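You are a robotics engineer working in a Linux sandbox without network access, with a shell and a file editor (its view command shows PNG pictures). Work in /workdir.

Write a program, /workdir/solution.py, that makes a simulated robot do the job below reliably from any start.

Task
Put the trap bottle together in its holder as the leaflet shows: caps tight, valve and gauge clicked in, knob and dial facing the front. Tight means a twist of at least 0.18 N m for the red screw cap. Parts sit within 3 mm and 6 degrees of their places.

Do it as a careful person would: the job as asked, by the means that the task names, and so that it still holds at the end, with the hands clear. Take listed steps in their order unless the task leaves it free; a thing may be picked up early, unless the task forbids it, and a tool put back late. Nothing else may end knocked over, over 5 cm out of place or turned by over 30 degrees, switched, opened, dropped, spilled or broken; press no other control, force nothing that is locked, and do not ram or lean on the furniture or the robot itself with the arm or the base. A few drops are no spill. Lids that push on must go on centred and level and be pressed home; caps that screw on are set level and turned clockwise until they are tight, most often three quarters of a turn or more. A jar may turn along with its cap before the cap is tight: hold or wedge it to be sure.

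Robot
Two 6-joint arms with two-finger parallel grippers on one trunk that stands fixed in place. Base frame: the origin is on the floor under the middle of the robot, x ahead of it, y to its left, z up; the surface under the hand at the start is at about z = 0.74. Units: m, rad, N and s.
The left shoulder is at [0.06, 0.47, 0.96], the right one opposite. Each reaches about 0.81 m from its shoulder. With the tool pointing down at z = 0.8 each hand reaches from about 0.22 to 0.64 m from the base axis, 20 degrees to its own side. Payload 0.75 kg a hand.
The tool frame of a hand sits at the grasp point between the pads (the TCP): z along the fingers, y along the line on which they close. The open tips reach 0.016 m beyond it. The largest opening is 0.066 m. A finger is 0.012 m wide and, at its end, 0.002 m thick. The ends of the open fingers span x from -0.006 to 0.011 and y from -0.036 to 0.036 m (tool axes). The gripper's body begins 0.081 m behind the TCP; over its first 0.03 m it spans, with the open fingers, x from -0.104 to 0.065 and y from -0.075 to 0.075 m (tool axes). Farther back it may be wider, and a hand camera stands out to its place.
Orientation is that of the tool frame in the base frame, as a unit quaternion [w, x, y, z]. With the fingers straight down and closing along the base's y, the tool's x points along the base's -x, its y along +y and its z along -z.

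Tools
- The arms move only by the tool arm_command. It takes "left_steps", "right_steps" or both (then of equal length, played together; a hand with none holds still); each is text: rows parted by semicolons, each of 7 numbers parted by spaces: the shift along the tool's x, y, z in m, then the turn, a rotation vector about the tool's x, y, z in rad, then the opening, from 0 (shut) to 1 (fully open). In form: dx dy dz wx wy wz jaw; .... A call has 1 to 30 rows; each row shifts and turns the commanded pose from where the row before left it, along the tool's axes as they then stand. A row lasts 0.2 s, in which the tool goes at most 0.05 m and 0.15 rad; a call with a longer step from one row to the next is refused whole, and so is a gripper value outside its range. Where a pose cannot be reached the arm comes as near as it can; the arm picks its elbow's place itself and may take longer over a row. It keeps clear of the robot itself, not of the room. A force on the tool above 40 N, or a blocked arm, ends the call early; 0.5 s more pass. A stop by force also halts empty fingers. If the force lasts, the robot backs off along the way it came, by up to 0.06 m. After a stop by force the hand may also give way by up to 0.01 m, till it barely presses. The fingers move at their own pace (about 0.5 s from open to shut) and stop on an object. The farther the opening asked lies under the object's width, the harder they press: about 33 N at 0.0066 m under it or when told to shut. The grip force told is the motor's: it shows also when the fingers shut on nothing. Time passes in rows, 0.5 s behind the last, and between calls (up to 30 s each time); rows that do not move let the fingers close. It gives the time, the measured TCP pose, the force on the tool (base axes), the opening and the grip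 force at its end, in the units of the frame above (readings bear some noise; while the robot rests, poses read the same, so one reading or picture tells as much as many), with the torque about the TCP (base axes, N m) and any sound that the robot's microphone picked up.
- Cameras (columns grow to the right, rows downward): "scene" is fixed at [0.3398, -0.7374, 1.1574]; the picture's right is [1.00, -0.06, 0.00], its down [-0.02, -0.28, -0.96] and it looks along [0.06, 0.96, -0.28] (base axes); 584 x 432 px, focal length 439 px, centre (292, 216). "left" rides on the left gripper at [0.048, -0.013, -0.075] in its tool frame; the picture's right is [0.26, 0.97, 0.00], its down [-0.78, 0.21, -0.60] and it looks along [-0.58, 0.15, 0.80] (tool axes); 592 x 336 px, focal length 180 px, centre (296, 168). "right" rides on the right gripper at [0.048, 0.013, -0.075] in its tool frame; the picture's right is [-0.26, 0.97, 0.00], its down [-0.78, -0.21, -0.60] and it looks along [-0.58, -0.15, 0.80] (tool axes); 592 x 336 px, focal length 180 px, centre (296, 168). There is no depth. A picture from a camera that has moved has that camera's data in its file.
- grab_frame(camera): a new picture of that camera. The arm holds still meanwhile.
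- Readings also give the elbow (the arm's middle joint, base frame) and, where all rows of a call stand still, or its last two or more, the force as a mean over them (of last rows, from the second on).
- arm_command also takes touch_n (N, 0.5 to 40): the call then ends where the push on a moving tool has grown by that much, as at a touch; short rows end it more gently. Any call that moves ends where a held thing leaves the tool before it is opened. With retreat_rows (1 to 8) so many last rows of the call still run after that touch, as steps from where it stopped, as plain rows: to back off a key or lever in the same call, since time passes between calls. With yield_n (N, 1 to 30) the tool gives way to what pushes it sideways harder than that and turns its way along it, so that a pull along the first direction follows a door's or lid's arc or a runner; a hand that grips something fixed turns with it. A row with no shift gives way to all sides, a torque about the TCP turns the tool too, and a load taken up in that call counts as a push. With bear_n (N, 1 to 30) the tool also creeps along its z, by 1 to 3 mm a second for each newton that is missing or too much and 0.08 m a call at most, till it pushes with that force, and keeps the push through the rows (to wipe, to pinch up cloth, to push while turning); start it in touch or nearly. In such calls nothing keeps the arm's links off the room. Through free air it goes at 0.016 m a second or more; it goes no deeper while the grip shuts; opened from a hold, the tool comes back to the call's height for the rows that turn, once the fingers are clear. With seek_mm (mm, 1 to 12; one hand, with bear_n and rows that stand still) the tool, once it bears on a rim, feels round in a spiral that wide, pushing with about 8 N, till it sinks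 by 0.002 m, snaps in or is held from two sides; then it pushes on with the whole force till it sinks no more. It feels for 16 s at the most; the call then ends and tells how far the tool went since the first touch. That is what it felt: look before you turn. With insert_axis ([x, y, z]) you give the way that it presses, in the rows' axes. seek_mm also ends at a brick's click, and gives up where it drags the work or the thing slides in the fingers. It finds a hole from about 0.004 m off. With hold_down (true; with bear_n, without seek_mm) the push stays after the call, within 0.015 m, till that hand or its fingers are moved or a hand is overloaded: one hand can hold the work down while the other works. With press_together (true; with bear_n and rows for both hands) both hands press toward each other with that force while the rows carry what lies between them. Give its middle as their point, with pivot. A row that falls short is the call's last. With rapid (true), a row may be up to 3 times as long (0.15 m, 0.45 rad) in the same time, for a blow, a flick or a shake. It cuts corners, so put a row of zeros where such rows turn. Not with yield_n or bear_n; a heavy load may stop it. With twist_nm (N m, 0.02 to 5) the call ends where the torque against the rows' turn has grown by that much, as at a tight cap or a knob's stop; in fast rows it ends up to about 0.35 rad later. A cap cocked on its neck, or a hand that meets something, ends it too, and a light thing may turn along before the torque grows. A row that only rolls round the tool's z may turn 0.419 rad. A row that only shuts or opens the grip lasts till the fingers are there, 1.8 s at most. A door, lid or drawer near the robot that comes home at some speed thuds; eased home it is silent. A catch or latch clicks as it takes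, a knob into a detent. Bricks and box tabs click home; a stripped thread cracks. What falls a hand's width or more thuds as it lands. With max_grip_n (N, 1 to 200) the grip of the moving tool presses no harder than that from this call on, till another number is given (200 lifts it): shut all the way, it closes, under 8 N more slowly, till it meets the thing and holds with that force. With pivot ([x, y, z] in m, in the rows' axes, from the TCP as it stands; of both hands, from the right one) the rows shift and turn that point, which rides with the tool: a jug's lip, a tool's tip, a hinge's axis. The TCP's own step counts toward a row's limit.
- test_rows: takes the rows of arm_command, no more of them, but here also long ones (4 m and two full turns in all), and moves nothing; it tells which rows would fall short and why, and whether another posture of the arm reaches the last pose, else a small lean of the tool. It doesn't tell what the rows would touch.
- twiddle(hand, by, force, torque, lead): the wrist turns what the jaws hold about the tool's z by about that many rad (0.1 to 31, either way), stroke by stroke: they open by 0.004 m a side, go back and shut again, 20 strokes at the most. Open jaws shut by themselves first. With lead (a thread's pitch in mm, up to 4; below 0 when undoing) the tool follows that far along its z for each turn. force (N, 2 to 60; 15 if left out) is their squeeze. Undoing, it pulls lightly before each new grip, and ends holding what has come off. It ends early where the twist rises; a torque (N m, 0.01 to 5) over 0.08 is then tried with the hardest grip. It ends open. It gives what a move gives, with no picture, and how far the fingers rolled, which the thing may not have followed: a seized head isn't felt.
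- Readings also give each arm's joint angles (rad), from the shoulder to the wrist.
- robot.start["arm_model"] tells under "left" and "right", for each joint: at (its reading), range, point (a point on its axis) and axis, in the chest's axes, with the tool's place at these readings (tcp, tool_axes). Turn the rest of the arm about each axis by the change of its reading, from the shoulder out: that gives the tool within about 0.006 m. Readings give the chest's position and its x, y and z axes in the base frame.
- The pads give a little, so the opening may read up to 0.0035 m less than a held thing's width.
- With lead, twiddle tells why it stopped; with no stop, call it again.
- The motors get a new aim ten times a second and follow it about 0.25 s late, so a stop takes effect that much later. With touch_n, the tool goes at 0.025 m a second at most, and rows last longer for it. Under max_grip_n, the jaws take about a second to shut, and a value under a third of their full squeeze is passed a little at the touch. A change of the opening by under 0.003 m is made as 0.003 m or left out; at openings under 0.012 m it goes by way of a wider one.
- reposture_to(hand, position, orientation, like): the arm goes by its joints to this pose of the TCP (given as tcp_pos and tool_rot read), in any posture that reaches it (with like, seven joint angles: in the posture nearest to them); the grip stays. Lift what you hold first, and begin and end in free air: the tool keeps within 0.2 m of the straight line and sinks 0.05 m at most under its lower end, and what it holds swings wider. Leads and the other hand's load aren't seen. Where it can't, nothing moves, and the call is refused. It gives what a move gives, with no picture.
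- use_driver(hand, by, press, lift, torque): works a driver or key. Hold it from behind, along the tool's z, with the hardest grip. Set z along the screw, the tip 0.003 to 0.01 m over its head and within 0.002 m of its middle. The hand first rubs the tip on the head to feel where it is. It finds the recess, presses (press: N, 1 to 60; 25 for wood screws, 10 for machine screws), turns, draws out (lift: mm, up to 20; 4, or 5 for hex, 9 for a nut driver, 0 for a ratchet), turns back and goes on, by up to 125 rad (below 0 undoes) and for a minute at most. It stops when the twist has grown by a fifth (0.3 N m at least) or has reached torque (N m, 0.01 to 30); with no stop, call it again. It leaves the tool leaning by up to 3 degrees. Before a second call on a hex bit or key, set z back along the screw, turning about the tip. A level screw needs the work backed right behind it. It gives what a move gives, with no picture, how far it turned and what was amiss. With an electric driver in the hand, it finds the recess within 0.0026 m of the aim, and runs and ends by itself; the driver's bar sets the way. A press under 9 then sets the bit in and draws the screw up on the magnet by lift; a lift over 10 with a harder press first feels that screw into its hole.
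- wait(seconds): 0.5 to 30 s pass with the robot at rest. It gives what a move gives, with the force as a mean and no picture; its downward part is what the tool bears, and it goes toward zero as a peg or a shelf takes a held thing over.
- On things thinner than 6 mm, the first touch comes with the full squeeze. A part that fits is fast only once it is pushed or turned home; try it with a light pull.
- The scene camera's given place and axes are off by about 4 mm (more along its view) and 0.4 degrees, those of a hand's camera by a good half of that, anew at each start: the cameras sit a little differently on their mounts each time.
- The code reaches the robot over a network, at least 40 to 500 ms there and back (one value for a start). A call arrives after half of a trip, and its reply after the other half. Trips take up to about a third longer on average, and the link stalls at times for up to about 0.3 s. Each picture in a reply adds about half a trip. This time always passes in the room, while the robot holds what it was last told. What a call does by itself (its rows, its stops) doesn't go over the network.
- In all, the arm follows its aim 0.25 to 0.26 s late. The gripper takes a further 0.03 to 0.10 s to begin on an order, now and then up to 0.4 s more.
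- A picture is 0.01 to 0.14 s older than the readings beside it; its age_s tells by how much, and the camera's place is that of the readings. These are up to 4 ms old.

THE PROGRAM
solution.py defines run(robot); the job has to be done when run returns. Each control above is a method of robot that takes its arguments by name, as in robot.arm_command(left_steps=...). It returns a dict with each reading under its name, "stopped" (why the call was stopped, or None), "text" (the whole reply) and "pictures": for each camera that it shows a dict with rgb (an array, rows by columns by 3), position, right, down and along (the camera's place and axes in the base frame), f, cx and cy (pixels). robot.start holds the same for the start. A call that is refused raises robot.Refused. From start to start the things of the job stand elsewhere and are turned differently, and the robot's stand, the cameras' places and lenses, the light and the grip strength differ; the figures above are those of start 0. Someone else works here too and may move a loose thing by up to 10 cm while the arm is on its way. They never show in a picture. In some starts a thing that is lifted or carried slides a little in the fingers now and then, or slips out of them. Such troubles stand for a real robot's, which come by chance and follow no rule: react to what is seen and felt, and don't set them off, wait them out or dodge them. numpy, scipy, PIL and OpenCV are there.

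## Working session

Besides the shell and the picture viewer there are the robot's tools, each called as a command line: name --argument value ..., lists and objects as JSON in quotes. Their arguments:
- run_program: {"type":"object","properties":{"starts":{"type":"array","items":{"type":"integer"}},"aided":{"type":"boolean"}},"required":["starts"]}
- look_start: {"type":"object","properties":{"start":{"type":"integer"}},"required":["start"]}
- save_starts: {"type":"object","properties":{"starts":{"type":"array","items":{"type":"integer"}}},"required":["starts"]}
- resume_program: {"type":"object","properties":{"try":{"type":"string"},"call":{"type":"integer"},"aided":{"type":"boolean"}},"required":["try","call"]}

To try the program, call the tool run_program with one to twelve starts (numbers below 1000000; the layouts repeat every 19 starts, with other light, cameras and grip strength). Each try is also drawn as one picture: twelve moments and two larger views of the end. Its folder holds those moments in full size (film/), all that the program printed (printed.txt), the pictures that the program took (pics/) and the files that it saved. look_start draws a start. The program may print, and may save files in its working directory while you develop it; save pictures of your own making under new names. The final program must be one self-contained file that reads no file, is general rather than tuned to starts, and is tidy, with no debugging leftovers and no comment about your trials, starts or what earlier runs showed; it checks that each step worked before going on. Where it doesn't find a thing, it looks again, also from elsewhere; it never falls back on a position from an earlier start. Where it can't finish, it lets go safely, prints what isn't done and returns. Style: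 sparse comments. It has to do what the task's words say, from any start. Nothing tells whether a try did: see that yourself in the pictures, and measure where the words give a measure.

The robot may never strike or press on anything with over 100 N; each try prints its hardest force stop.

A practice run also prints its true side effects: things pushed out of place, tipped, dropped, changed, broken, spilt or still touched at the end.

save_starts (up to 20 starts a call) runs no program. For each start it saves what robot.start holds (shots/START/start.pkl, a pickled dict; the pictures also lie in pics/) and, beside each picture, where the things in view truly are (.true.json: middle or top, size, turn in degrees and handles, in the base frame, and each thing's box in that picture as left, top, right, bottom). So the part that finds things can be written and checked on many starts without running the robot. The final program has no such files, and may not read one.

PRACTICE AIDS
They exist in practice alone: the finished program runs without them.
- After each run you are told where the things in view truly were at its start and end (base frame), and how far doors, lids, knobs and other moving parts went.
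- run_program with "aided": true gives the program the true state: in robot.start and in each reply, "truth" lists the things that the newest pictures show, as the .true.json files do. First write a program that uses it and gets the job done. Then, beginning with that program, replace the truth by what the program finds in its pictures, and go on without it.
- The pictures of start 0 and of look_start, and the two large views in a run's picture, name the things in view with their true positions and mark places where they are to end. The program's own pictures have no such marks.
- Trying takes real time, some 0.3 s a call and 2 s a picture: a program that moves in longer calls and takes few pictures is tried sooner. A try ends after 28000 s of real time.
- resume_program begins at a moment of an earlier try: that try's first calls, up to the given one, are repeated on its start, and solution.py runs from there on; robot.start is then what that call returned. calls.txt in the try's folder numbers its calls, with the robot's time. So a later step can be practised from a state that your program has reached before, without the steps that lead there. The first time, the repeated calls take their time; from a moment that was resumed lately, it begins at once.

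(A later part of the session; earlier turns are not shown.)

```bash
cd /workdir; cat src/e_plan.py; cat src/b_arm.py
```

```text
# ---------------------------------------------------------------- free space

FOREARM = Body(Round(0.04, -0.03, FORE + 0.03))
PLATFORM = box(-0.3, 0.19, -1.0, 1.0, 0.6, 0.84)
UNEXPLORED = [PLATFORM, box(0.2, 0.7, -1.0, 1.0, 0.6, 0.925), box(0.69, 1.0, -1.0, 1.0, 0.6, 1.01)]
LITTERED = [box(0.2, 1.0, -1.0, 1.0, 0.6, TABLE + 0.025)]
ELSEWHERE = shift(-0.04, 0.06, 0.02)
FAR, HEADROOM, LOADED_REACH = 0.04, 0.02, 0.66
BACK_OFF = shift(z=-0.09)
DETOURS = (-0.1, -0.08, 0.0), (0.04, 0.08, 0.16)
Grip = collections.namedtuple("Grip", "pose width opening dislike spare")
Move = collections.namedtuple("Move", "arm grip parent pose")


def room_around(holder):
    """The bench, the leaflets at its back and the neighbours' things at either side."""
    x, y = holder[:2, 3]
    return [PLATFORM, box(0.0, 1.0, -1.0, 1.0, 0.6, TABLE - 0.004),
            Block((TABLE, x + 0.185, 1.0, -1.0, 1.0), (1.02, x + 0.24, 1.0, -1.0, 1.0)),
            box(0.2, 1.0, -1.0, y - 0.36, 0.6, TABLE + 0.015), box(x + 0.01, 1.0, -1.0, y - 0.34, 0.6, TABLE + 0.08),
            box(0.2, 1.0, y + 0.48, 1.0, 0.6, TABLE + 0.12)]


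def combinations(*values):
    return [v.ravel() for v in np.meshgrid(*values)]


def apart(a, A, b, B):
    """The gap between two placed bodies, as far as it is small."""
    M = inv(A) @ B
    if norm(apply(M, b.middle) - a.middle) > a.radius + b.radius + FAR:
        return FAR
    gap = FAR
    for body, points in ((a, apply(M, b.skin)), (b, apply(inv(M), a.skin))):
        gap = body.distance(points[norm(points - body.middle, axis=1) < body.radius + FAR]).min(initial=gap)
    return gap


class Space:
    """Knows what stands where, and finds ways through it."""

    def __init__(self, arms, things):
        self.arms, self.things = arms, things
        self.room, self.middle = UNEXPLORED, None
        self.restless = 0.0  # How far chance sways the choice of a grip, so that one that failed is not tried for ever.
        self.random = np.random.default_rng(0)

    def other(self, arm):
        return self.arms[arm is self.arms[0]]

    def known(self):
        return [t for t in self.things if all(x.local is not None for x in t.lineage()[:-1])]

    def family(self, root):
        return [t for t in self.things if root in t.lineage()]

    def bodies(self, *without):
        return [(t.body, t.pose) for t in self.known() if not set(without) & set(t.lineage())]

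    def limbs(self, arm, q, gap):
        return [(hand_body(arm.hand, round(gap * 1000)), arm.tool_at(q)), (FOREARM, arm.shoulder @ links(q)[2])]

    def obstacles(self, arm, *without):
        other = self.other(arm)
        return self.bodies(arm, *without) + self.limbs(other, other.q, other.gap)

    def load(self, arm):
        return [(t.body, inv(arm.pose) @ t.pose) for t in self.family(arm)]

    def gap(self, moving, obstacles):
        points = np.vstack([apply(M, body.skin) for body, M in moving])
        return min([FAR] + [shape.distance(points).min() for shape in self.room]
                   + [apart(*a, *b) for a in moving for b in obstacles])

    def clearance(self, arm, q, opening, obstacles, load=()):
        return self.gap(self.limbs(arm, q, opening) + [(body, arm.tool_at(q) @ M) for body, M in load], obstacles)

    def passable(self, arm, path, opening, obstacles, load, wanted):
        """Whether a path of joint angles keeps its distance, which may be less near its ends."""
        tips = forward(path)[:, :3, 3]
        need = np.minimum(*[self.clearance(arm, path[k], opening, obstacles, load) - 0.003
                            + 10 * wanted * norm(tips - tips[k], axis=1) for k in (0, -1)])
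        return all(self.clearance(arm, path[k], opening, obstacles, load) >= min(need[k], wanted)
                   for k in self.random.permutation(len(path)))

    def travel(self, arm, goal, speed=0.2):
        """Moves through free air to a pose, by the joints; a load stays low and over the bench if it can."""
        obstacles, load, start = self.obstacles(arm), self.load(arm), arm.pose
        routes = [[], [raised(goal, 0.05)], [raised(start, 0.05)], [raised(start, 0.05), raised(goal, 0.05)]]
        routes += [[shift(*self.random.uniform(*DETOURS) * size) @ M for M in (start, goal)]
                   for size in np.linspace(0.3, 1.5, 120)]
        paths = []
        for vias in routes:
            stops = [arm.q] + [np.clip(arm.solve(M)[0], Q_LOW, Q_HIGH) for M in vias] + [arm.solve(goal)[0]]
            path = np.vstack([arm.q] + [np.linspace(a, b, int(np.abs(b - a).max() / 0.05) + 2)[1:]
                                        for a, b in zip(stops, stops[1:])])
            tips = arm.tool_at(path)[:, :3, 3]
            risk = tips[1:, 2] - TABLE + 5 * np.maximum(self.middle[0] - 0.14 - tips[1:, 0], 0) if load else 0.1
            paths.append((len(path) / 5000 + (risk * norm(np.diff(tips, axis=0), axis=1)).sum(), path))
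        for wanted, (_, path) in itertools.product((0.024, 0.017, 0.011), sorted(paths, key=lambda p: p[0])):
            if self.passable(arm, path, max(arm.jaw, arm.gap), obstacles, load, wanted):
                return arm.track(path[1:], speed)
        raise Failed("no free way for the %s arm" % arm.hand)

    def upright_way(self, arm, part, grip, start, end):
        """Joint angles that carry a part from one pose to another, upright and as low as may be."""
        t = np.linspace(0, 1, 41)
        obstacles, turned = self.bodies(part), yaw_of(end @ inv(start))
        rest = untwist(inv(turn(2, turned) @ start) @ end)[3:]
        either_way = turned, turned - 2 * PI * np.sign(turned)
        for lift, bulge, yaw in itertools.product((0, 0.04, 0.1), (0, 0.06, -0.06), either_way):
            poses = turn(2, yaw * t) @ start @ [twist(np.r_[0, 0, 0, rest * s]) for s in t]
            way = (end - start)[:3, 3]
            poses[:, :3, 3] = start[:3, 3] + np.outer(t, way) + np.outer(np.sin(PI * t), [bulge, 0, 0])
            poses[:, 2, 3] = start[2, 3] + lift + way[2] * ramp(norm(way[:2]) * (1 - t), 0.19, 0.15)
            path, reach = arm.solve(np.concatenate([np.linspace(start, poses[0], 5)[:-1], poses,
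                                                    np.linspace(poses[-1], end, 5)[1:]]) @ grip)
            if (reach.min() > 0.008 and (path > Q_LOW).all() and (path < Q_HIGH).all()
                    and np.abs(np.diff(path, axis=0)).max() < 0.5
                    and self.passable(arm, path, part.width, obstacles, [(part.body, inv(grip))], 0.012)):
                return path
        return None

    def vantage(self, arm, points, distances, elevation, across, busy=(), ignore=()):
        """A free pose from which an arm's camera sees points well, if possible across other lines of sight."""
        middle, eye = points.mean(0), arm.eye()
        d, heading, lean, roll = combinations(distances, rad(range(0, 360, 15)), rad([5, 20, 35, 50, 65]),
                                              rad([-90, -45, 0, 45, 90, 150, -150]))
        poses = hand_pose(middle, heading, lean, roll) @ shift(*-apply(eye, np.outer(d, [0, -0.39, 0.92])).T)
        eyes = (poses @ eye)[:, :3, 3]
        rays = (eyes - middle) / d[:, None]
        margin = arm.margin(poses)
        cost = 10 * d + 2 * np.abs(np.arcsin(rays[:, 2]) - elevation) - 0.5 * margin + 0.1 * np.abs(roll)
        for other in across:
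            line = (other - middle)[:2]
            cost += 2 * (rays[:, :2] @ line / norm(line) / (norm(rays[:, :2], axis=1) + 1e-6)) ** 2
        obstacles, best = self.obstacles(arm) + list(busy), (np.inf, None)
        sights = self.obstacles(arm, *ignore)
        for k in np.flatnonzero(margin > 0.1)[cost[margin > 0.1].argsort()][:400]:
            if cost[k] > best[0]:
                break
            total = cost[k] + 4 * (1 - in_sight(points, eyes[k], sights).mean())
            if total < best[0] and self.clearance(arm, arm.solve(poses[k])[0], OPENING, obstacles) > 0.028:
                best = total, poses[k]
        return best[1]

    def spots(self, part, rests, count):
        """Free places on the bench, the nearest first, where a part can be put down to take a new grip."""
        r = max(np.percentile(norm(apply(rest, part.body.skin)[:, :2], axis=1), 75) for rest in rests)
        room, obstacles, free = Body(Round(r, 0, part.body.radius)), self.bodies(part), []
        points = self.middle + np.transpose(combinations(np.arange(-0.14, 0.13, 0.03), np.arange(-0.26, 0.33, 0.03)))
        for point in points[norm(points - part.pose[:2, 3], axis=1).argsort()]:
            if (len(free) < count and all(norm(point - other) > part.spacing for other in free)
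                    and self.gap([(room, standing(*point, z=TABLE + 0.025))], []) > 0.02
                    and min(apart(room, standing(*point), *b) for b in obstacles) > 0.02):
                free.append(point)
        poses = [standing(*point, yaw) @ rest for point in free for yaw in rad(range(0, 360, 20)) for rest in rests]
        return [(None, M) for M in poses if all(apart(part.body, M, *b) > 0.02 for b in obstacles)]

    def choose(self, part, grips, goals, spots=()):
        """The first move of the best way to bring a part to a goal. Goals and spots are pairs of parent and pose."""
        held = part.parent in self.arms
        if held:
            grips = [part.grip._replace(pose=inv(part.local), dislike=0)] + grips
        targets = [(part.parent, part.pose), *goals, *spots]
        states = np.array([pose for _, pose in targets])
        heights = np.array([0 if parent in self.arms else part.clear_of(parent) for parent, _ in targets])
        tools = states[:, None] @ np.array([grip.pose for grip in grips])
        skin = hand_body("left", 20).skin
        above = (tools[..., 2, :3] @ skin[ConvexHull(skin).vertices].T).min(-1) + tools[..., 2, 3] > TABLE - 0.003
        margin = np.zeros((2,) + above.shape)
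        for M in (tools, shift(z=heights)[:, None] @ tools, tools @ BACK_OFF):
            margin[:, above] = np.maximum(margin[:, above], [1 - arm.margin(M[above]) for arm in self.arms])
        margin = np.hstack((1 - margin) * above)
        cost = np.where(margin > 0.02, 1.5 * (1 - margin) ** 2 + np.tile([grip.dislike for grip in grips], 2), np.inf)
        if part.weight:
            stretch = np.hstack([norm(tools[..., :2, 3] - arm.shoulder[:2, 3], axis=-1) for arm in self.arms])
            cost += 60 * np.maximum(stretch - LOADED_REACH, 0)
        cost += self.restless * self.random.random(cost.shape[1])
        cost[1:] += 2 * norm(states[1:, :2, 3] - states[0, :2, 3], axis=1)[:, None]
        if held:
            cost[0] = np.inf
            cost[0, self.arms.index(part.parent) * len(grips)] = 0
        obstacles, checked = self.bodies(part), {(0, g) for g in range(cost.shape[1]) if held}
        for rounds in range(600):
            value = np.r_[np.inf, np.zeros(len(goals)), np.full(len(spots), np.inf)]
            for _ in range(4):
                onward = cost + value[:, None]
                total = cost + onward[1:].min(0) + 2
                value = np.minimum(value, total.min(1))
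            if not np.isfinite(value[0]):
                return None
            moves, state = [], 0
            while not moves or state > len(goals):
                g = total[state].argmin()
                moves.append((state, g, onward[1:, g].argmin() + 1))
                state = moves[-1][2]
            hoped = sum(cost[[a, b], g].sum() for a, g, b in moves)
            for a, g, b in moves:
                arm, grip = self.arms[g // len(grips)], grips[g % len(grips)]
                for s in {a, b}:
                    if (s, g) not in checked:
                        checked.add((s, g))
                        approach = arm.solve(states[s] @ grip.pose @ shift(z=[0, -0.03, -0.09]))[0]
                        gap = min(self.clearance(arm, q, grip.opening, obstacles) for q in approach)
                        cost[s, g] += np.inf if gap < 0.002 else 150 * max(0.006 - gap, 0)
                if part.weight and np.isfinite(cost[[a, b], g]).all() and self.upright_way(
                        arm, part, grip.pose, raised(states[a], heights[a]), raised(states[b], heights[b])) is None:
                    cost[b, g] = np.inf
            # A way that has turned out to be cramped is weighed against the others once more.
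            if sum(cost[[a, b], g].sum() for a, g, b in moves) < (hoped + 0.1 if rounds < 150 else np.inf):
                a, g, b = moves[0]
                note("plan", [(self.arms[g // len(grips)].hand, "lean %.0f" % np.degrees(PI - lean_of(grips[g % len(grips)].pose)),
                               getattr(targets[b][0], "name", None), "tilt %.0f" % np.degrees(lean_of(states[b]))) for a, g, b in moves])
                return Move(self.arms[g // len(grips)], grips[g % len(grips)], *targets[b])
        return None


# ---------------------------------------------------------------- arm control

OPENING = 0.066
PLAY = np.array([4.0, 14.5, 9.5, 3.5, 3.5, 4.5]) * 1e-3
STIFFNESS = np.array([75.0, 260.0, 230.0, 64.0, 100.0, 22.0])
SAG = np.array([0.0, -24.0, -8.0, 0.0, -3.0, 0.0]) * 1e-3
# Uncertainty of an arm's mounting, its joint zeros and its camera's mounting.
ARM_SIGMA = np.r_[[0.004] * 3, 0.005, 0.005, 1e-4, [0.008] * 3, 0.03, 0.05, 0.05, [0.002] * 3, [0.004] * 3]


def quaternion_pose(position, wxyz):
    M = shift(*position)
    M[:3, :3] = Rotation.from_quat(np.roll(wxyz, -1)).as_matrix()
    return M


def camera_pose(picture):
    u, _, v = np.linalg.svd(np.stack([picture[k] for k in ("right", "down", "along")], 1))
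    M = shift(*picture["position"])
    M[:3, :3] = u @ v
    return M


class Arm:
    """Moves the true fingertips: joint readings are corrected by the calibration, aims by friction and sag."""

    def __init__(self, robot, hand):
        self.robot, self.hand = robot, hand
        model = robot.start["arm_model"][hand]
        self.shoulder = shift(model["point"][1][0], model["point"][1][1], round(robot.start["chest position"][2], 2))
        tool = shift(*np.add(model["tcp"], robot.start["chest position"]))
        tool[:3, :3] = Rotation.from_matrix(np.transpose(model["tool_axes"])).as_matrix()
        self.mount = inv(tool) @ camera_pose(robot.start["pictures"][hand])
        self.errors = np.zeros(18)
        self.read(robot.start)
        self.jaw = OPENING
        self.sag = SAG.copy()
        self.aim = self.q + SAG

    def read(self, reply):
        h, s = self.hand, SIDE[self.hand]
        q = np.array(reply[h + "_joint angles"])[[0, 1, 3, 4, 5, 6]] * [s, 1, 1, s, 1, s]
        seen = inv(self.shoulder) @ quaternion_pose(reply[h + "_tcp_pos"], reply[h + "_tool_rot"])
        now = forward(q)
        miss = np.r_[seen[:3, 3] - now[:3, 3], untwist(seen @ inv(now))[3:]]
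        weight = np.array([6.0, 6.0, 6.0, 1.0, 1.0, 1.0])
        J = jacobian(q) * weight[:, None]
        self.q = q + np.linalg.solve(J.T @ J + np.eye(6), J.T @ (miss * weight))
        self.gap = reply[h + "_finger_gap"]
        self.force = np.array(reply.get(h + "_mean force", reply[h + "_contact_force"]))
        self.torque = np.array(reply[h + "_ft_torque"])
        self.reply = reply

    def tool_at(self, q, errors=None):
        e = self.errors if errors is None else errors
        return self.shoulder @ twist(e[:6]) @ forward(q + e[6:12])

    def eye(self, errors=None):
        """The camera in the tool's frame."""
        return twist((self.errors if errors is None else errors)[12:]) @ self.mount

    @property
    def pose(self):
        return self.tool_at(self.q)

    def solve(self, poses):
        q, reach = inverse(inv(self.shoulder @ twist(self.errors[:6])) @ poses)
        return q - self.errors[6:12], reach

    def margin(self, poses):
        """Positive where poses are within reach and joint limits; 1 where they are comfortable."""
        q, reach = self.solve(poses)
        limits = np.minimum(q - Q_LOW, Q_HIGH - q).min(-1)
        return np.minimum(np.minimum((reach - 0.012) / 0.025, limits / 0.25), 1)

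    def send(self, aims, **options):
        jaw = " %.4f" % (self.jaw / OPENING)
        chain = [self.aim]
        for aim in aims:
            v = untwist(inv(forward(chain[-1])) @ forward(aim))
            chain += list(np.linspace(chain[-1], aim, int(max(norm(v[:3]) / 0.045, norm(v[3:]) / 0.135)) + 2)[1:])
        for k in range(0, len(chain) - 1, 30):
            poses = forward(np.array(chain[k:k + 31]))
            rows = ";".join(" ".join("%.6f" % v for v in untwist(M)) + jaw for M in inv(poses[:-1]) @ poses[1:])
            try:
                self.read(self.robot.arm_command(**{self.hand + "_steps": rows}, **options))
            except self.robot.Refused as refusal:
                raise Failed("a move of the %s arm was refused: %s" % (self.hand, refusal))
            self.aim = self.q + self.sag if self.reply["stopped"] else chain[k:k + 31][-1]
            if self.reply["stopped"]:
                if "twist_nm" in options:
                    break
                raise Failed("the %s arm was stopped: %s" % (self.hand, self.reply["stopped"]))
        return self.reply["stopped"]

    def track(self, path, speed=0.12, free=True, **options):
        """Follows a path of joint angles; returns why it was stopped, if it was."""
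        path = np.vstack([self.q, path])
        poses = forward(path)
        steps = np.array([untwist(M) for M in inv(poses[:-1]) @ poses[1:]])
        cost = np.max([norm(steps[:, :3], axis=1) / (0.2 * speed), norm(steps[:, 3:], axis=1) / min(0.125, speed),
                       np.abs(np.diff(path, axis=0)).max(1) / 0.2], 0)
        clock = np.r_[0, np.cumsum(cost + 1e-6)]
        ticks = np.linspace(0, clock[-1], int(np.ceil(clock[-1])) + 1)
        q = np.stack([np.interp(ticks, clock, joint) for joint in path.T], 1)
        way = np.sign(np.diff(q, axis=0)) * (np.ptp(path, axis=0) > 0.0007)
        aims = q[1:] + self.sag + PLAY * way
        if np.abs(aims[0] - self.aim).max() > 0.02 and clock[-1] > 1:
            aims = np.vstack([q[0] + self.sag + PLAY * way[0], aims])
        if self.send(aims, **options):
            return self.reply["stopped"]
        if free:
            lag = self.aim - self.q
            moved = np.abs(q[-1] - q[max(-3, -len(q))]) > 0.003
            self.sag += 0.5 * moved * (lag - PLAY * way[-1] - self.sag)
            self.sag = np.clip(self.sag, lag - 1.2 * PLAY, lag + 1.2 * PLAY)
        return None

    def follow(self, poses, speed=0.12, free=True, **options):
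        q, reach = self.solve(np.asarray(poses))
        if reach.min() < 0.002 or np.abs(np.diff(np.vstack([self.q, q]), axis=0)).max() > 1.0:
            raise Failed("the %s arm cannot follow its path" % self.hand)
        return self.track(q, speed, free, **options)

    def line(self, goal, speed=0.1, free=True, **options):
        start = self.pose
        v = untwist(inv(start) @ goal)
        n = int(norm(v[:3]) / 0.005 + norm(v[3:]) / 0.1) + 1
        return self.follow([start @ twist(v * k / n) for k in range(1, n + 1)], speed, free, **options)

    def settle(self, goal, tolerance=0.0008, point=None, slack_z=2.0, tries=8):
        """Nudges the arm till a point that rides with the tool is in place; returns how far off it is left."""
        point = np.zeros(3) if point is None else point
        for k in range(tries + 1):
            now = self.pose
            miss = (apply(goal, point) - apply(now, point)) / [1, 1, slack_z]
            off = max(norm(miss), 0.06 * norm(untwist(inv(now) @ goal)[3:]))
            if off < tolerance or k == tries:
                return off
            self.follow([goal])

    def press(self, goal, force, point, rows=3):
        """Holds the line of a goal pose while a point that rides with the tool pushes straight down."""
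        q = self.solve(raised(goal, (apply(self.pose, point) - apply(goal, point))[2]))[0]
        J = jacobian(q)
        way = np.linalg.lstsq(J, -np.r_[UP, 0, 0, 0], rcond=None)[0]
        load = J.T @ np.r_[-UP, np.cross(goal[:3, :3] @ point, -UP)] * force
        aim = q + self.sag + PLAY * np.clip(way, -1, 1) * np.clip(force / 4, -1, 1) + load / STIFFNESS
        return self.send(np.linspace(self.aim, aim, rows + 1)[1:])

    def grip(self, opening, **options):
        self.jaw = float(np.clip(opening, 0, OPENING))
        self.send(self.aim[None], **options)

    def bear(self, weight, point):
        """Makes up for the sag under a weight at a point in the room."""
        torques = jacobian(self.q).T @ np.r_[UP, np.cross(point - self.pose[:3, 3], UP)] * weight
        self.sag = self.sag + torques / STIFFNESS
```

```bash
cd /workdir; ls runs/047_start200 | head -30; sed -n 436,460p runs/047_start200/calls.txt | cut -c1-400; echo; sed -n 420,448p runs/047_start204/calls.txt | cut -c1-400
```

```text
calls.txt
film
film.png
pics
printed.txt
solution.py
436 693.8 s arm_command
437 694.6 s arm_command
438 695.4 s arm_command
439 697.2 s arm_command
440 698.0 s arm_command
441 699.0 s arm_command
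442 700.6 s arm_command
443 701.0 s arm_command
444 701.8 s arm_command
445 702.8 s arm_command
446 703.8 s arm_command
447 705.0 s arm_command
448 706.1 s arm_command
449 707.3 s arm_command
450 708.1 s arm_command
451 709.1 s arm_command
452 713.2 s arm_command
453 719.6 s arm_command
454 719.7 s grab_frame
455 724.7 s arm_command
456 724.8 s grab_frame
457 729.8 s arm_command
458 729.9 s grab_frame
459 733.9 s arm_command
460 739.9 s arm_command

420 818.9 s grab_frame
421 820.9 s arm_command
422 821.4 s grab_frame
423 822.8 s arm_command
424 824.7 s arm_command
425 825.8 s arm_command
426 827.0 s arm_command
427 828.2 s arm_command
428 830.1 s arm_command
429 830.5 s grab_frame
430 832.6 s arm_command
431 833.0 s grab_frame
432 836.4 s arm_command
433 837.5 s arm_command
434 839.0 s arm_command
435 840.4 s arm_command
436 841.9 s arm_command
437 843.2 s arm_command
438 844.8 s arm_command
439 846.0 s arm_command
440 847.3 s arm_command
441 851.8 s arm_command
442 858.5 s arm_command
443 858.9 s grab_frame
444 865.5 s arm_command
445 866.0 s grab_frame
446 870.9 s arm_command
447 874.1 s arm_command
448 874.5 s grab_frame
```

```bash
cd /workdir; cat dev/harness.py; cat dev/stub_full.py; cat dev/build.py; cat src/a_kin.py | sed -n 1,70p
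```

```text
import sys,os,pickle,time,io,traceback; sys.path.insert(0,'/workdir/dev')
import numpy as np, cv2, trap
from trap import *
np.set_printoptions(precision=1,suppress=True,linewidth=200)
Grip.__new__.__defaults__=(False,)
def wrap(a): return (a+PI)%(2*PI)-PI
BODIES={k:v for k,v in vars(trap).items() if isinstance(v,Body)}
class P(pickle.Pickler):
    def persistent_id(s,o):
        if isinstance(o,Proxy) or type(o).__name__ in('Robot','R'): return 'robot'
        if isinstance(o,Body):
            for k,v in BODIES.items():
                if v is o: return k
class U(pickle.Unpickler):
    def persistent_load(s,k): return s.robot if k=='robot' else BODIES[k]
def dumps(o): b=io.BytesIO(); P(b).dump(o); return b.getvalue()
def loads(b,robot=None): u=U(io.BytesIO(b)); u.robot=robot; return u.load()
def load(path,robot=None): return loads(open(path,'rb').read(),robot)
class Proxy:
    def __init__(s,r): s.r=r; s.n=0; s.start=r.start; s.Refused=r.Refused; s.truth=None; s.clock=0; s.t0=time.time()
    def __getattr__(s,k):
        f=getattr(s.r,k)
        def call(**a):
            s.n+=1; x=f(**a); s.clock=x.get('clock',s.clock)
            if x.get('truth'): s.truth=x['truth']
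            extra=[l for l in x.get('text','').split('\n') if l.startswith('heard')]
            if extra or x.get('stopped'): print('      [%d %.0fs]'%(s.n,s.clock),x.get('stopped') or '',*extra)
            return x
        return call
_vi=View.__init__
def vinit(s,arm,picture,arms): _vi(s,arm,picture,arms); s.picture=picture; s.truth=getattr(arm.robot,'truth',None); s.n=getattr(arm.robot,'n',0)
View.__init__=vinit
View.__getstate__=lambda s:{k:v for k,v in s.__dict__.items() if k not in('light','image','grain','masks')}
def revive(v):
    d=dict(v.__dict__); q=v.arm.q; _vi(v,v.arm,v.picture,list(v.hands)); v.arm.q=q; v.__dict__.update(d); return v
NAMES={'stand':'tube stand','block':'fitting','cap':'screw cap','bottle':'three','long':'long dip','short':'short out','valve':'vent valve','gauge':'vacuum gauge'}
def true_of(thing,T):
    key=[v for k,v in NAMES.items() if k in thing.name]
    c=[t for t in T or [] if key and key[0] in t['name']]
    if not c: return None
    if thing.local is None or any(getattr(x,'local',1) is None for x in thing.lineage()[:-1]): return c[0]
    return min(c,key=lambda t:norm(np.array(t['centre'])-thing.pose[:3,3]))
def middle(thing):
    return apply(thing.pose,thing.body.middle)
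def versus(thing,T):
    t=true_of(thing,T)
    if t is None: return '%s: -'%thing.name
    if thing.local is None: return '%s true %s'%(thing.name,t['centre'])
    return '%s: d%s yaw %.0f/%.0f tilt %.1f/%s'%(thing.name,(middle(thing)-t['centre'])*1e3,np.degrees(wrap(yaw_of(thing.pose)+PI/2)),t.get('yaw',0),np.degrees(lean_of(thing.pose)),t.get('tilt'))
def overlay(v,things,scale=1,crop=None,others=None):
    im=cv2.resize(v.picture['rgb'],None,fx=scale,fy=scale,interpolation=cv2.INTER_CUBIC)
    for t in things:
        _,px,n,l,g=v.outline(t,others or things)
        for p,gl in zip(px*scale,g):
            x,y=int(p[0]),int(p[1]); r=max(scale//3,1); im[y:y+r,x:x+r]=(255,0,255) if gl else (0,255,0)
    if crop is not None:
        c=v.project(np.array(crop[0])); h=crop[1]*scale; im=cv2.getRectSubPix(im,(2*h,2*h),(float(np.clip(c[0],0,592))*scale,float(np.clip(c[1],0,336))*scale))
    return im
JOB=[None]; VIEWS=[]; COUNT=[0]
def note(*a):
    r=JOB[0].robot; print('   %d %.0fs'%(r.n,r.clock),*a,flush=True)
    if a[0] in ('TROUBLE','GAVE UP','MISSED','SUMMARY') and 'let fall' not in str(a[1]): say('%d %.0fs'%(r.n,r.clock),*a)
OUT=[sys.stdout]
LAST=[None]
def say(*a):
    t=' '.join(map(str,a))[:130]
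    if t.split(' ',2)[-1]!=LAST[0]: OUT[0].write(t+'\n'); OUT[0].flush()
    LAST[0]=t.split(' ',2)[-1]
def stage(job,name):
    r=job.robot; open('stage_%d.pkl'%r.n,'wb').write(dumps(job)); print('== stage %d after %s, clock %.0f, real %.0f'%(r.n,name,r.clock,time.time()-r.t0),flush=True)
trap.note=note; trap.stage=stage
_look=Job.look
def look(s,arm):
    v=_look(s,arm); VIEWS.append(v); v.before=dumps(([t.local for t in s.space.things],)); return v
Job.look=look
def logged(name):
    f=getattr(Job,name)
    def g(s,*a,**k):
        VIEWS.clear()
        try: return f(s,*a,**k)
        finally:
            if VIEWS:
                part=[x for x in a if isinstance(x,Thing)]
                open('%s_%d.pkl'%(name,s.robot.n),'wb').write(dumps((s,list(VIEWS),part)))
                T=[t for v in VIEWS for t in v.truth or []]
                if T:
                    things=s.space.things[1:] if not part else [t for t in part if t is not s.holder]
                    print('         truth',' | '.join(versus(t,T) for t in things))
            VIEWS.clear()
    setattr(Job,name,g)
for n in ('survey','confirm','measure','search','inspect'):
    if hasattr(Job,n): logged(n)
def rebuilt(old,r):
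    """a fresh Job (present specs) with the old one's state"""
    class R: start=pickle.load(open('/workdir/shots/0/start.pkl','rb'))
    job=Job(R()); job.robot=r; m=dict(zip(old.arms+old.space.things,job.arms+job.space.things))
    for a in old.arms: m[a].__dict__.update(a.__dict__)
    for t in old.space.things:
        m[t].local=t.local; m[t].parent=m.get(t.parent)
        for k in ('done','clicked','lost','grip','place'):
            if k in t.__dict__: setattr(m[t],k,t.__dict__[k])
    job.space.room=room_around(job.holder.pose); job.space.middle=job.holder.pose[:2,3]; return job
def start(robot,resume=None):
    OUT[0]=sys.stdout; sys.stdout=open('log.txt','w')
    r=Proxy(robot)
    if resume:
        old=load(resume,r); r.n=int(resume.split('_')[-1][:-4]); job=rebuilt(old,r)
    else: job=Job(r)
    JOB[0]=job; return job

def full(robot,resume=None,before=None,upto=None):
    job=start(robot,resume)
    if not resume: job.survey(); stage(job,'survey')
    for p in job.parts:
        if p.done: continue
        if upto is not None and job.parts.index(p)>upto: return
        if before: before(job,p)
        n=job.robot.n
        try: job.install(p); note('DONE',p.name); say('done',p.name,job.robot.n-n)
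        except Exception as e:
            traceback.print_exc(file=sys.stdout); note('GAVE UP',p.name,repr(e))
            open('fail_%d.pkl'%job.robot.n,'wb').write(dumps((job,list(VIEWS),[p])))
            if p.parent in job.arms or p is job.bottle or not before or p.name=='valve': break
            p.local=None; p.parent=None; p.lost=False
            for q in job.parts:
                if q.guide is p: q.guide=None
    if all(p.done for p in job.parts):
        n=job.robot.n; y0=np.degrees(yaw_of(job.bottle.local)); job.square(); stage(job,'square')
        say('squared',job.robot.n-n,'%.1f -> %.1f'%(y0,np.degrees(yaw_of(job.bottle.local))),job.bottle.origin[:2]*1e3)
    job.leave()
    VIEWS.clear()
    for a in job.arms: job.look(a)
DROP=[None]
_travel=Space.travel; _track=Arm.track; _send=Arm.send
ARMED=[None]
def travel(s,arm,goal,speed=0.2):
    if DROP[0] is not None and s.load(arm): ARMED[0]=DROP[0]; DROP[0]=None
    try: return _travel(s,arm,goal,speed)
    finally: ARMED[0]=None
def track(arm,path,speed=0.12,free=True,**o):
    if ARMED[0] is None: return _track(arm,path,speed,free,**o)
    frac=ARMED[0]; ARMED[0]=None
    path=np.vstack([arm.q,path]); tips=forward(path)[:,:3,3]; s=np.r_[0,np.cumsum(norm(np.diff(tips,axis=0),axis=1))]
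    k=max(int(np.searchsorted(s,frac*s[-1])),1); _track(arm,path[1:k+1],speed)
    arm.grip(arm.gap+0.012); arm.grip(0); raise Failed('let fall')
SENT=[]
def send(arm,aims,**o):
    q0,a0,sag=arm.q.copy(),arm.aim.copy(),arm.sag.copy()
    try: return _send(arm,aims,**o)
    finally:
        caller=[f.name for f in traceback.extract_stack()[-7:-1]]
        SENT.append(dict(n=getattr(arm.robot,'n',0),hand=arm.hand,q0=q0,a0=a0,sag=sag,aims=np.array(aims),q=arm.q.copy(),aim=arm.aim.copy(),force=arm.force,torque=arm.torque,gap=arm.gap,caller=caller,o=o))
Space.travel=travel; Arm.track=track; Arm.send=send
def dropping(robot,names=None,lo=0.05,hi=0.9,resume=None):
    def before(job,p):
        DROP[0]=None
        if p is not job.bottle and (names is None or any(n in p.name for n in names)):
            DROP[0]=np.random.default_rng(int(abs(job.arms[0].errors[0])*1e8)+job.robot.n).uniform(lo,hi)
    full(robot,resume,before=before)
def guarded(f):
    def g(*a,**k):
        try: return f(*a,**k)
        except Exception as e:
            traceback.print_exc(file=sys.stdout); say('CRASH',repr(e))
        finally:
            sys.stdout.flush(); pickle.dump(SENT,open('sent.pkl','wb'))
    return g
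full=guarded(full)
import sys; sys.path.insert(0,'/workdir/dev')
from harness import *
def run(robot): full(robot)
import glob
src=''.join(open(f).read() for f in sorted(glob.glob('/workdir/src/[a-z]_*.py')))
open('/workdir/dev/trap.py','w').write(src+'\n\ndef note(*a): print("   ",*a)\ndef stage(job,name): pass\n')
"""Assembles the trap bottle: bottle into holder, tubes, caps, vent valve, gauge."""
import collections
import contextlib
import functools
import itertools

import cv2
import numpy as np
from scipy.linalg import block_diag
from scipy.spatial import ConvexHull
from scipy.spatial.transform import Rotation

PI = np.pi
TABLE = 0.74
UP = np.array([0.0, 0.0, 1.0])
SIDE = {"left": -1.0, "right": 1.0}
inv, norm, rad = np.linalg.inv, np.linalg.norm, np.radians


class Failed(Exception):
    """A step did not work."""


# ---------------------------------------------------------------- poses

def turn(axis, angle):
    angle = np.asarray(angle, float)
    i, j = (axis + 1) % 3, (axis + 2) % 3
    M = np.zeros(angle.shape + (4, 4))
    M[..., 3, 3] = M[..., axis, axis] = 1
    M[..., i, i] = M[..., j, j] = np.cos(angle)
    M[..., j, i] = np.sin(angle)
    M[..., i, j] = -np.sin(angle)
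    return M


def shift(x=0.0, y=0.0, z=0.0):
    x, y, z = np.broadcast_arrays(x, y, z)
    M = np.tile(np.eye(4), x.shape + (1, 1))
    M[..., 0, 3], M[..., 1, 3], M[..., 2, 3] = x, y, z
    return M


def twist(v):
    M = shift(*v[:3])
    M[:3, :3] = Rotation.from_rotvec(v[3:]).as_matrix()
    return M


def untwist(M):
    return np.r_[M[:3, 3], Rotation.from_matrix(M[:3, :3]).as_rotvec()]


def apply(M, points):
    return points @ M[:3, :3].T + M[:3, 3]


def standing(x, y, yaw=0.0, z=TABLE):
    return shift(x, y, z) @ turn(2, yaw)


def raised(M, height):
    return shift(z=height) @ M


def yaw_of(M):
    return np.arctan2(M[1, 0] - M[0, 1], M[0, 0] + M[1, 1])


def lean_of(M):
```

```bash
cd /workdir; sed -n 405,437p runs/047_start200/calls.txt | tr '\n' ';'; echo; sed -n 395,421p runs/047_start204/calls.txt | tr '\n' ';'; echo; cat runs/047_start200/printed.txt; cat runs/047_start204/printed.txt; ls runs/047_start200/pics | tail -70 | tr '\n' ' '; cat runs/047_start200/pics/$(ls runs/047_start200/pics | grep json | tail -1)
```

```text
405 657.6 s arm_command;406 658.4 s arm_command;407 659.2 s arm_command;408 659.3 s grab_frame;409 659.5 s grab_frame;410 661.2 s arm_command;411 662.0 s arm_command;412 662.8 s arm_command;413 663.5 s arm_command;414 664.3 s arm_command;415 665.1 s arm_command;416 665.9 s arm_command;417 666.7 s arm_command;418 667.5 s arm_command;419 668.7 s arm_command;420 669.9 s arm_command;421 671.1 s arm_command;422 672.3 s arm_command;423 673.4 s arm_command;424 674.4 s arm_command;425 675.4 s arm_command;426 677.2 s arm_command;427 677.3 s grab_frame;428 677.5 s grab_frame;429 685.2 s arm_command;430 687.8 s arm_command;431 689.1 s arm_command;432 691.2 s arm_command;433 691.2 s grab_frame;434 692.8 s arm_command;435 692.9 s grab_frame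;436 693.8 s arm_command;437 694.6 s arm_command;
395 779.9 s arm_command;396 780.4 s grab_frame;397 781.0 s grab_frame;398 783.5 s arm_command;399 784.6 s arm_command;400 785.6 s arm_command;401 786.9 s arm_command;402 788.0 s arm_command;403 789.1 s arm_command;404 790.4 s arm_command;405 791.8 s arm_command;406 792.9 s arm_command;407 794.5 s arm_command;408 796.1 s arm_command;409 797.6 s arm_command;410 799.0 s arm_command;411 800.6 s arm_command;412 801.9 s arm_command;413 803.2 s arm_command;414 805.4 s arm_command;415 805.7 s grab_frame;416 806.5 s grab_frame;417 811.7 s arm_command;418 813.0 s arm_command;419 818.6 s arm_command;420 818.9 s grab_frame;421 820.9 s arm_command;
Not done: gauge (the gauge is nowhere to be seen).
Not done: gauge (the gauge is nowhere to be seen).
614_left.json 614_left.png 616_left.json 616_left.png 618_left.json 618_left.png 620_left.json 620_left.png 622_left.json 622_left.png 624_left.json 624_left.png 626_left.json 626_left.png 629_left.json 629_left.png 631_left.json 631_left.png 634_right.json 634_right.png 636_right.json 636_right.png 638_right.json 638_right.png 640_right.json 640_right.png 642_right.json 642_right.png 644_right.json 644_right.png 646_right.json 646_right.png 648_right.json 648_right.png 650_right.json 650_right.png 654_left.json 654_left.png 656_left.json 656_left.png 658_left.json 658_left.png 660_left.json 660_left.png 662_left.json 662_left.png 664_left.json 664_left.png 666_left.json 666_left.png 668_left.json 668_left.png 670_left.json 670_left.png 673_right.json 673_right.png 675_right.json 675_right.png 677_right.json 677_right.png 679_right.json 679_right.png 681_right.json 681_right.png 683_right.json 683_right.png 685_right.json 685_right.png 687_right.json 687_right.png {"position": [0.5723, -0.1924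, 1.0817], "right": [0.7666, -0.3703, -0.5246], "down": [-0.4573, -0.8884, -0.0411], "along": [-0.4509, 0.2714, -0.8503], "f": 179.9, "cx": 296.0, "cy": 168.0, "age_s": 0.022}
```

```bash
cd /workdir; python dev/build.py; cp dev/stub_full.py solution.py
```

```text
(no output)
```

run_program --starts '[200,204,208]' --aided true

```text
start 200: the program ran to its end; ended at 856 s after 526 calls; force stops 0; side effects: none; picture: runs/048_start200/film.png
truly, at the start (base frame, m): three-neck bottle middle [0.461, -0.201, 0.81], turned 83.0 degrees; long dip tube middle [0.504, 0.153, 0.833], turned -107.0 degrees; short outlet tube middle [0.489, 0.103, 0.876], turned -107.0 degrees; red screw cap middle [0.347, 0.169, 0.749], turned -111.0 degrees; red screw cap middle [0.35, -0.018, 0.749], turned -177.0 degrees; vent valve middle [0.306, -0.135, 0.782], turned -72.0 degrees; vacuum gauge middle [0.334, -0.194, 0.789], turned -72.0 degrees; yellow vial middle [0.46, 0.665, 0.774], turned -90.0 degrees; blue vial middle [0.512, 0.665, 0.774], turned -90.0 degrees; red vial middle [0.564, 0.665, 0.774], turned -90.0 degrees; vial block middle [0.538, 0.665, 0.749], turned -90.0 degrees; tap block middle [0.538, 0.6, 0.749], turned -90.0 degrees; valve part block middle [0.448, 0.85, 0.749], turned -90.0 degrees; cartridge block middle [0.538, 0.535, 0.749], turned -90.0 degrees; green vial middle [0.616, 0.665, 0.774], turned -90.0 degrees; fitting block middle [0.325, -0.166, 0.753], turned -72.0 degrees
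truly, at the end (base frame, m): three-neck bottle middle [0.469, -0.061, 0.816], turned -94.0 degrees; long dip tube middle [0.484, -0.024, 0.847], turned -46.0 degrees; short outlet tube middle [0.48, -0.098, 0.89], turned -48.0 degrees; red screw cap middle [0.484, -0.024, 0.883], turned -7.0 degrees; red screw cap middle [0.48, -0.098, 0.883], turned 50.0 degrees; vent valve middle [0.474, -0.061, 0.88], turned -92.0 degrees; orange lead middle [0.359, -0.547, 0.743]; yellow vial middle [0.46, 0.665, 0.774], turned -90.0 degrees; orange lead middle [0.359, -0.452, 0.743]; orange lead middle [0.359, -0.642, 0.743]; orange plug middle [0.451, -0.524, 0.746], turned 90.0 degrees; orange plug middle [0.451, -0.571, 0.746], turned 90.0 degrees; orange plug middle [0.451, -0.476, 0.746], turned 90.0 degrees; orange plug middle [0.451, -0.619, 0.746], turned 90.0 degrees; blue vial middle [0.512, 0.665, 0.774], turned -90.0 degrees; orange plug middle [0.451, -0.429, 0.746], turned 90.0 degrees
done bottle 40
done long tube 55
done short tube 41
done left cap 134
done right cap 108
done valve 38
476 718s TROUBLE the right arm was stopped: stopped in row 6 (right hand): the held thing left the tool; the commanded pose is now
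505 805s TROUBLE no way to bring the gauge to its place
521 850s GAVE UP gauge Failed('no way to bring the gauge to its place')

start 204: the program ran to its end; ended at 1020 s after 568 calls; force stops 0; side effects: none; picture: runs/048_start204/film.png
truly, at the start (base frame, m): three-neck bottle middle [0.51, -0.131, 0.81], turned -84.0 degrees; long dip tube middle [0.477, 0.282, 0.833], turned -101.0 degrees; short outlet tube middle [0.467, 0.231, 0.876], turned -101.0 degrees; red screw cap middle [0.348, 0.222, 0.749], turned -65.0 degrees; red screw cap middle [0.319, 0.118, 0.749], turned -84.0 degrees; vent valve middle [0.321, -0.124, 0.782], turned -71.0 degrees; vacuum gauge middle [0.35, -0.183, 0.789], turned -71.0 degrees; fitting block middle [0.34, -0.155, 0.753], turned -71.0 degrees; orange lead middle [0.359, -0.352, 0.743]; orange plug middle [0.451, -0.329, 0.746], turned 90.0 degrees; tube stand middle [0.472, 0.256, 0.806], turned -101.0 degrees; orange plug middle [0.451, -0.376, 0.746], turned 90.0 degrees; orange plug middle [0.451, -0.424, 0.746], turned 90.0 degrees; orange lead middle [0.359, -0.447, 0.743]
truly, at the end (base frame, m): three-neck bottle middle [0.468, 0.038, 0.816], turned -90.0 degrees; long dip tube middle [0.482, 0.075, 0.847], turned -60.0 degrees; short outlet tube middle [0.482, 0.002, 0.89], turned -46.0 degrees; red screw cap middle [0.482, 0.075, 0.883], turned 168.0 degrees; red screw cap middle [0.482, 0.001, 0.883], turned -116.0 degrees; vent valve middle [0.474, 0.038, 0.88], turned -89.0 degrees; vacuum gauge middle [0.481, 0.038, 0.936], turned -89.0 degrees; orange lead middle [0.359, -0.542, 0.743]; orange lead middle [0.359, -0.447, 0.743]; orange plug middle [0.451, -0.566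, 0.746], turned 90.0 degrees; orange plug middle [0.451, -0.519, 0.746], turned 90.0 degrees; orange plug middle [0.451, -0.471, 0.746], turned 90.0 degrees; orange plug middle [0.451, -0.424, 0.746], turned 90.0 degrees; orange lead middle [0.359, -0.352, 0.743]; orange plug middle [0.451, -0.376, 0.746], turned 90.0 degrees; cartridge block middle [0.538, 0.635, 0.749], turned -90.0 degrees
done bottle 42
done long tube 51
done short tube 52
done left cap 107
done right cap 115
done valve 53
done gauge 88
squared 17 -2.4 -> 0.3 [0.2 1.7]

start 208: the program ran to its end; ended at 798 s after 496 calls; force stops 0; side effects: none; picture: runs/048_start208/film.png
truly, at the start (base frame, m): three-neck bottle middle [0.53, -0.148, 0.81], turned 169.0 degrees; long dip tube middle [0.584, 0.271, 0.833], turned -122.0 degrees; short outlet tube middle [0.557, 0.227, 0.876], turned -122.0 degrees; red screw cap middle [0.471, 0.241, 0.749], turned 23.0 degrees; red screw cap middle [0.335, -0.006, 0.749], turned 21.0 degrees; vent valve middle [0.324, -0.09, 0.782], turned -111.0 degrees; vacuum gauge middle [0.308, -0.153, 0.789], turned -111.0 degrees; yellow vial middle [0.46, 0.765, 0.774], turned -90.0 degrees; fitting block middle [0.319, -0.125, 0.753], turned -111.0 degrees; blue vial middle [0.512, 0.765, 0.774], turned -90.0 degrees; tap block middle [0.538, 0.7, 0.749], turned -90.0 degrees; red vial middle [0.564, 0.765, 0.774], turned -90.0 degrees; orange lead middle [0.359, -0.352, 0.743]; vial block middle [0.538, 0.765, 0.749], turned -90.0 degrees; cartridge block middle [0.538, 0.635, 0.749], turned -90.0 degrees; orange plug middle [0.451, -0.329, 0.746], turned 90.0 degrees
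truly, at the end (base frame, m): three-neck bottle middle [0.468, 0.039, 0.816], turned -91.0 degrees; long dip tube middle [0.483, 0.076, 0.847], turned -77.0 degrees; short outlet tube middle [0.481, 0.002, 0.89], turned -94.0 degrees; red screw cap middle [0.483, 0.076, 0.883], turned 41.0 degrees; red screw cap middle [0.481, 0.002, 0.883], turned 140.0 degrees; vent valve middle [0.473, 0.039, 0.88], turned -92.0 degrees; vacuum gauge middle [0.481, 0.039, 0.936], turned -93.0 degrees; orange lead middle [0.359, -0.542, 0.743]; orange lead middle [0.359, -0.447, 0.743]; orange plug middle [0.451, -0.566, 0.746], turned 90.0 degrees; orange plug middle [0.451, -0.519, 0.746], turned 90.0 degrees; orange plug middle [0.451, -0.471, 0.746], turned 90.0 degrees; orange plug middle [0.451, -0.424, 0.746], turned 90.0 degrees; yellow vial middle [0.46, 0.765, 0.774], turned -90.0 degrees; cartridge block middle [0.538, 0.635, 0.749], turned -90.0 degrees; orange lead middle [0.359, -0.352, 0.743]
done bottle 44
done long tube 46
done short tube 39
done left cap 107
done right cap 113
done valve 35
done gauge 54
squared 15 -2.5 -> -0.6 [-0.3  1.1]
```

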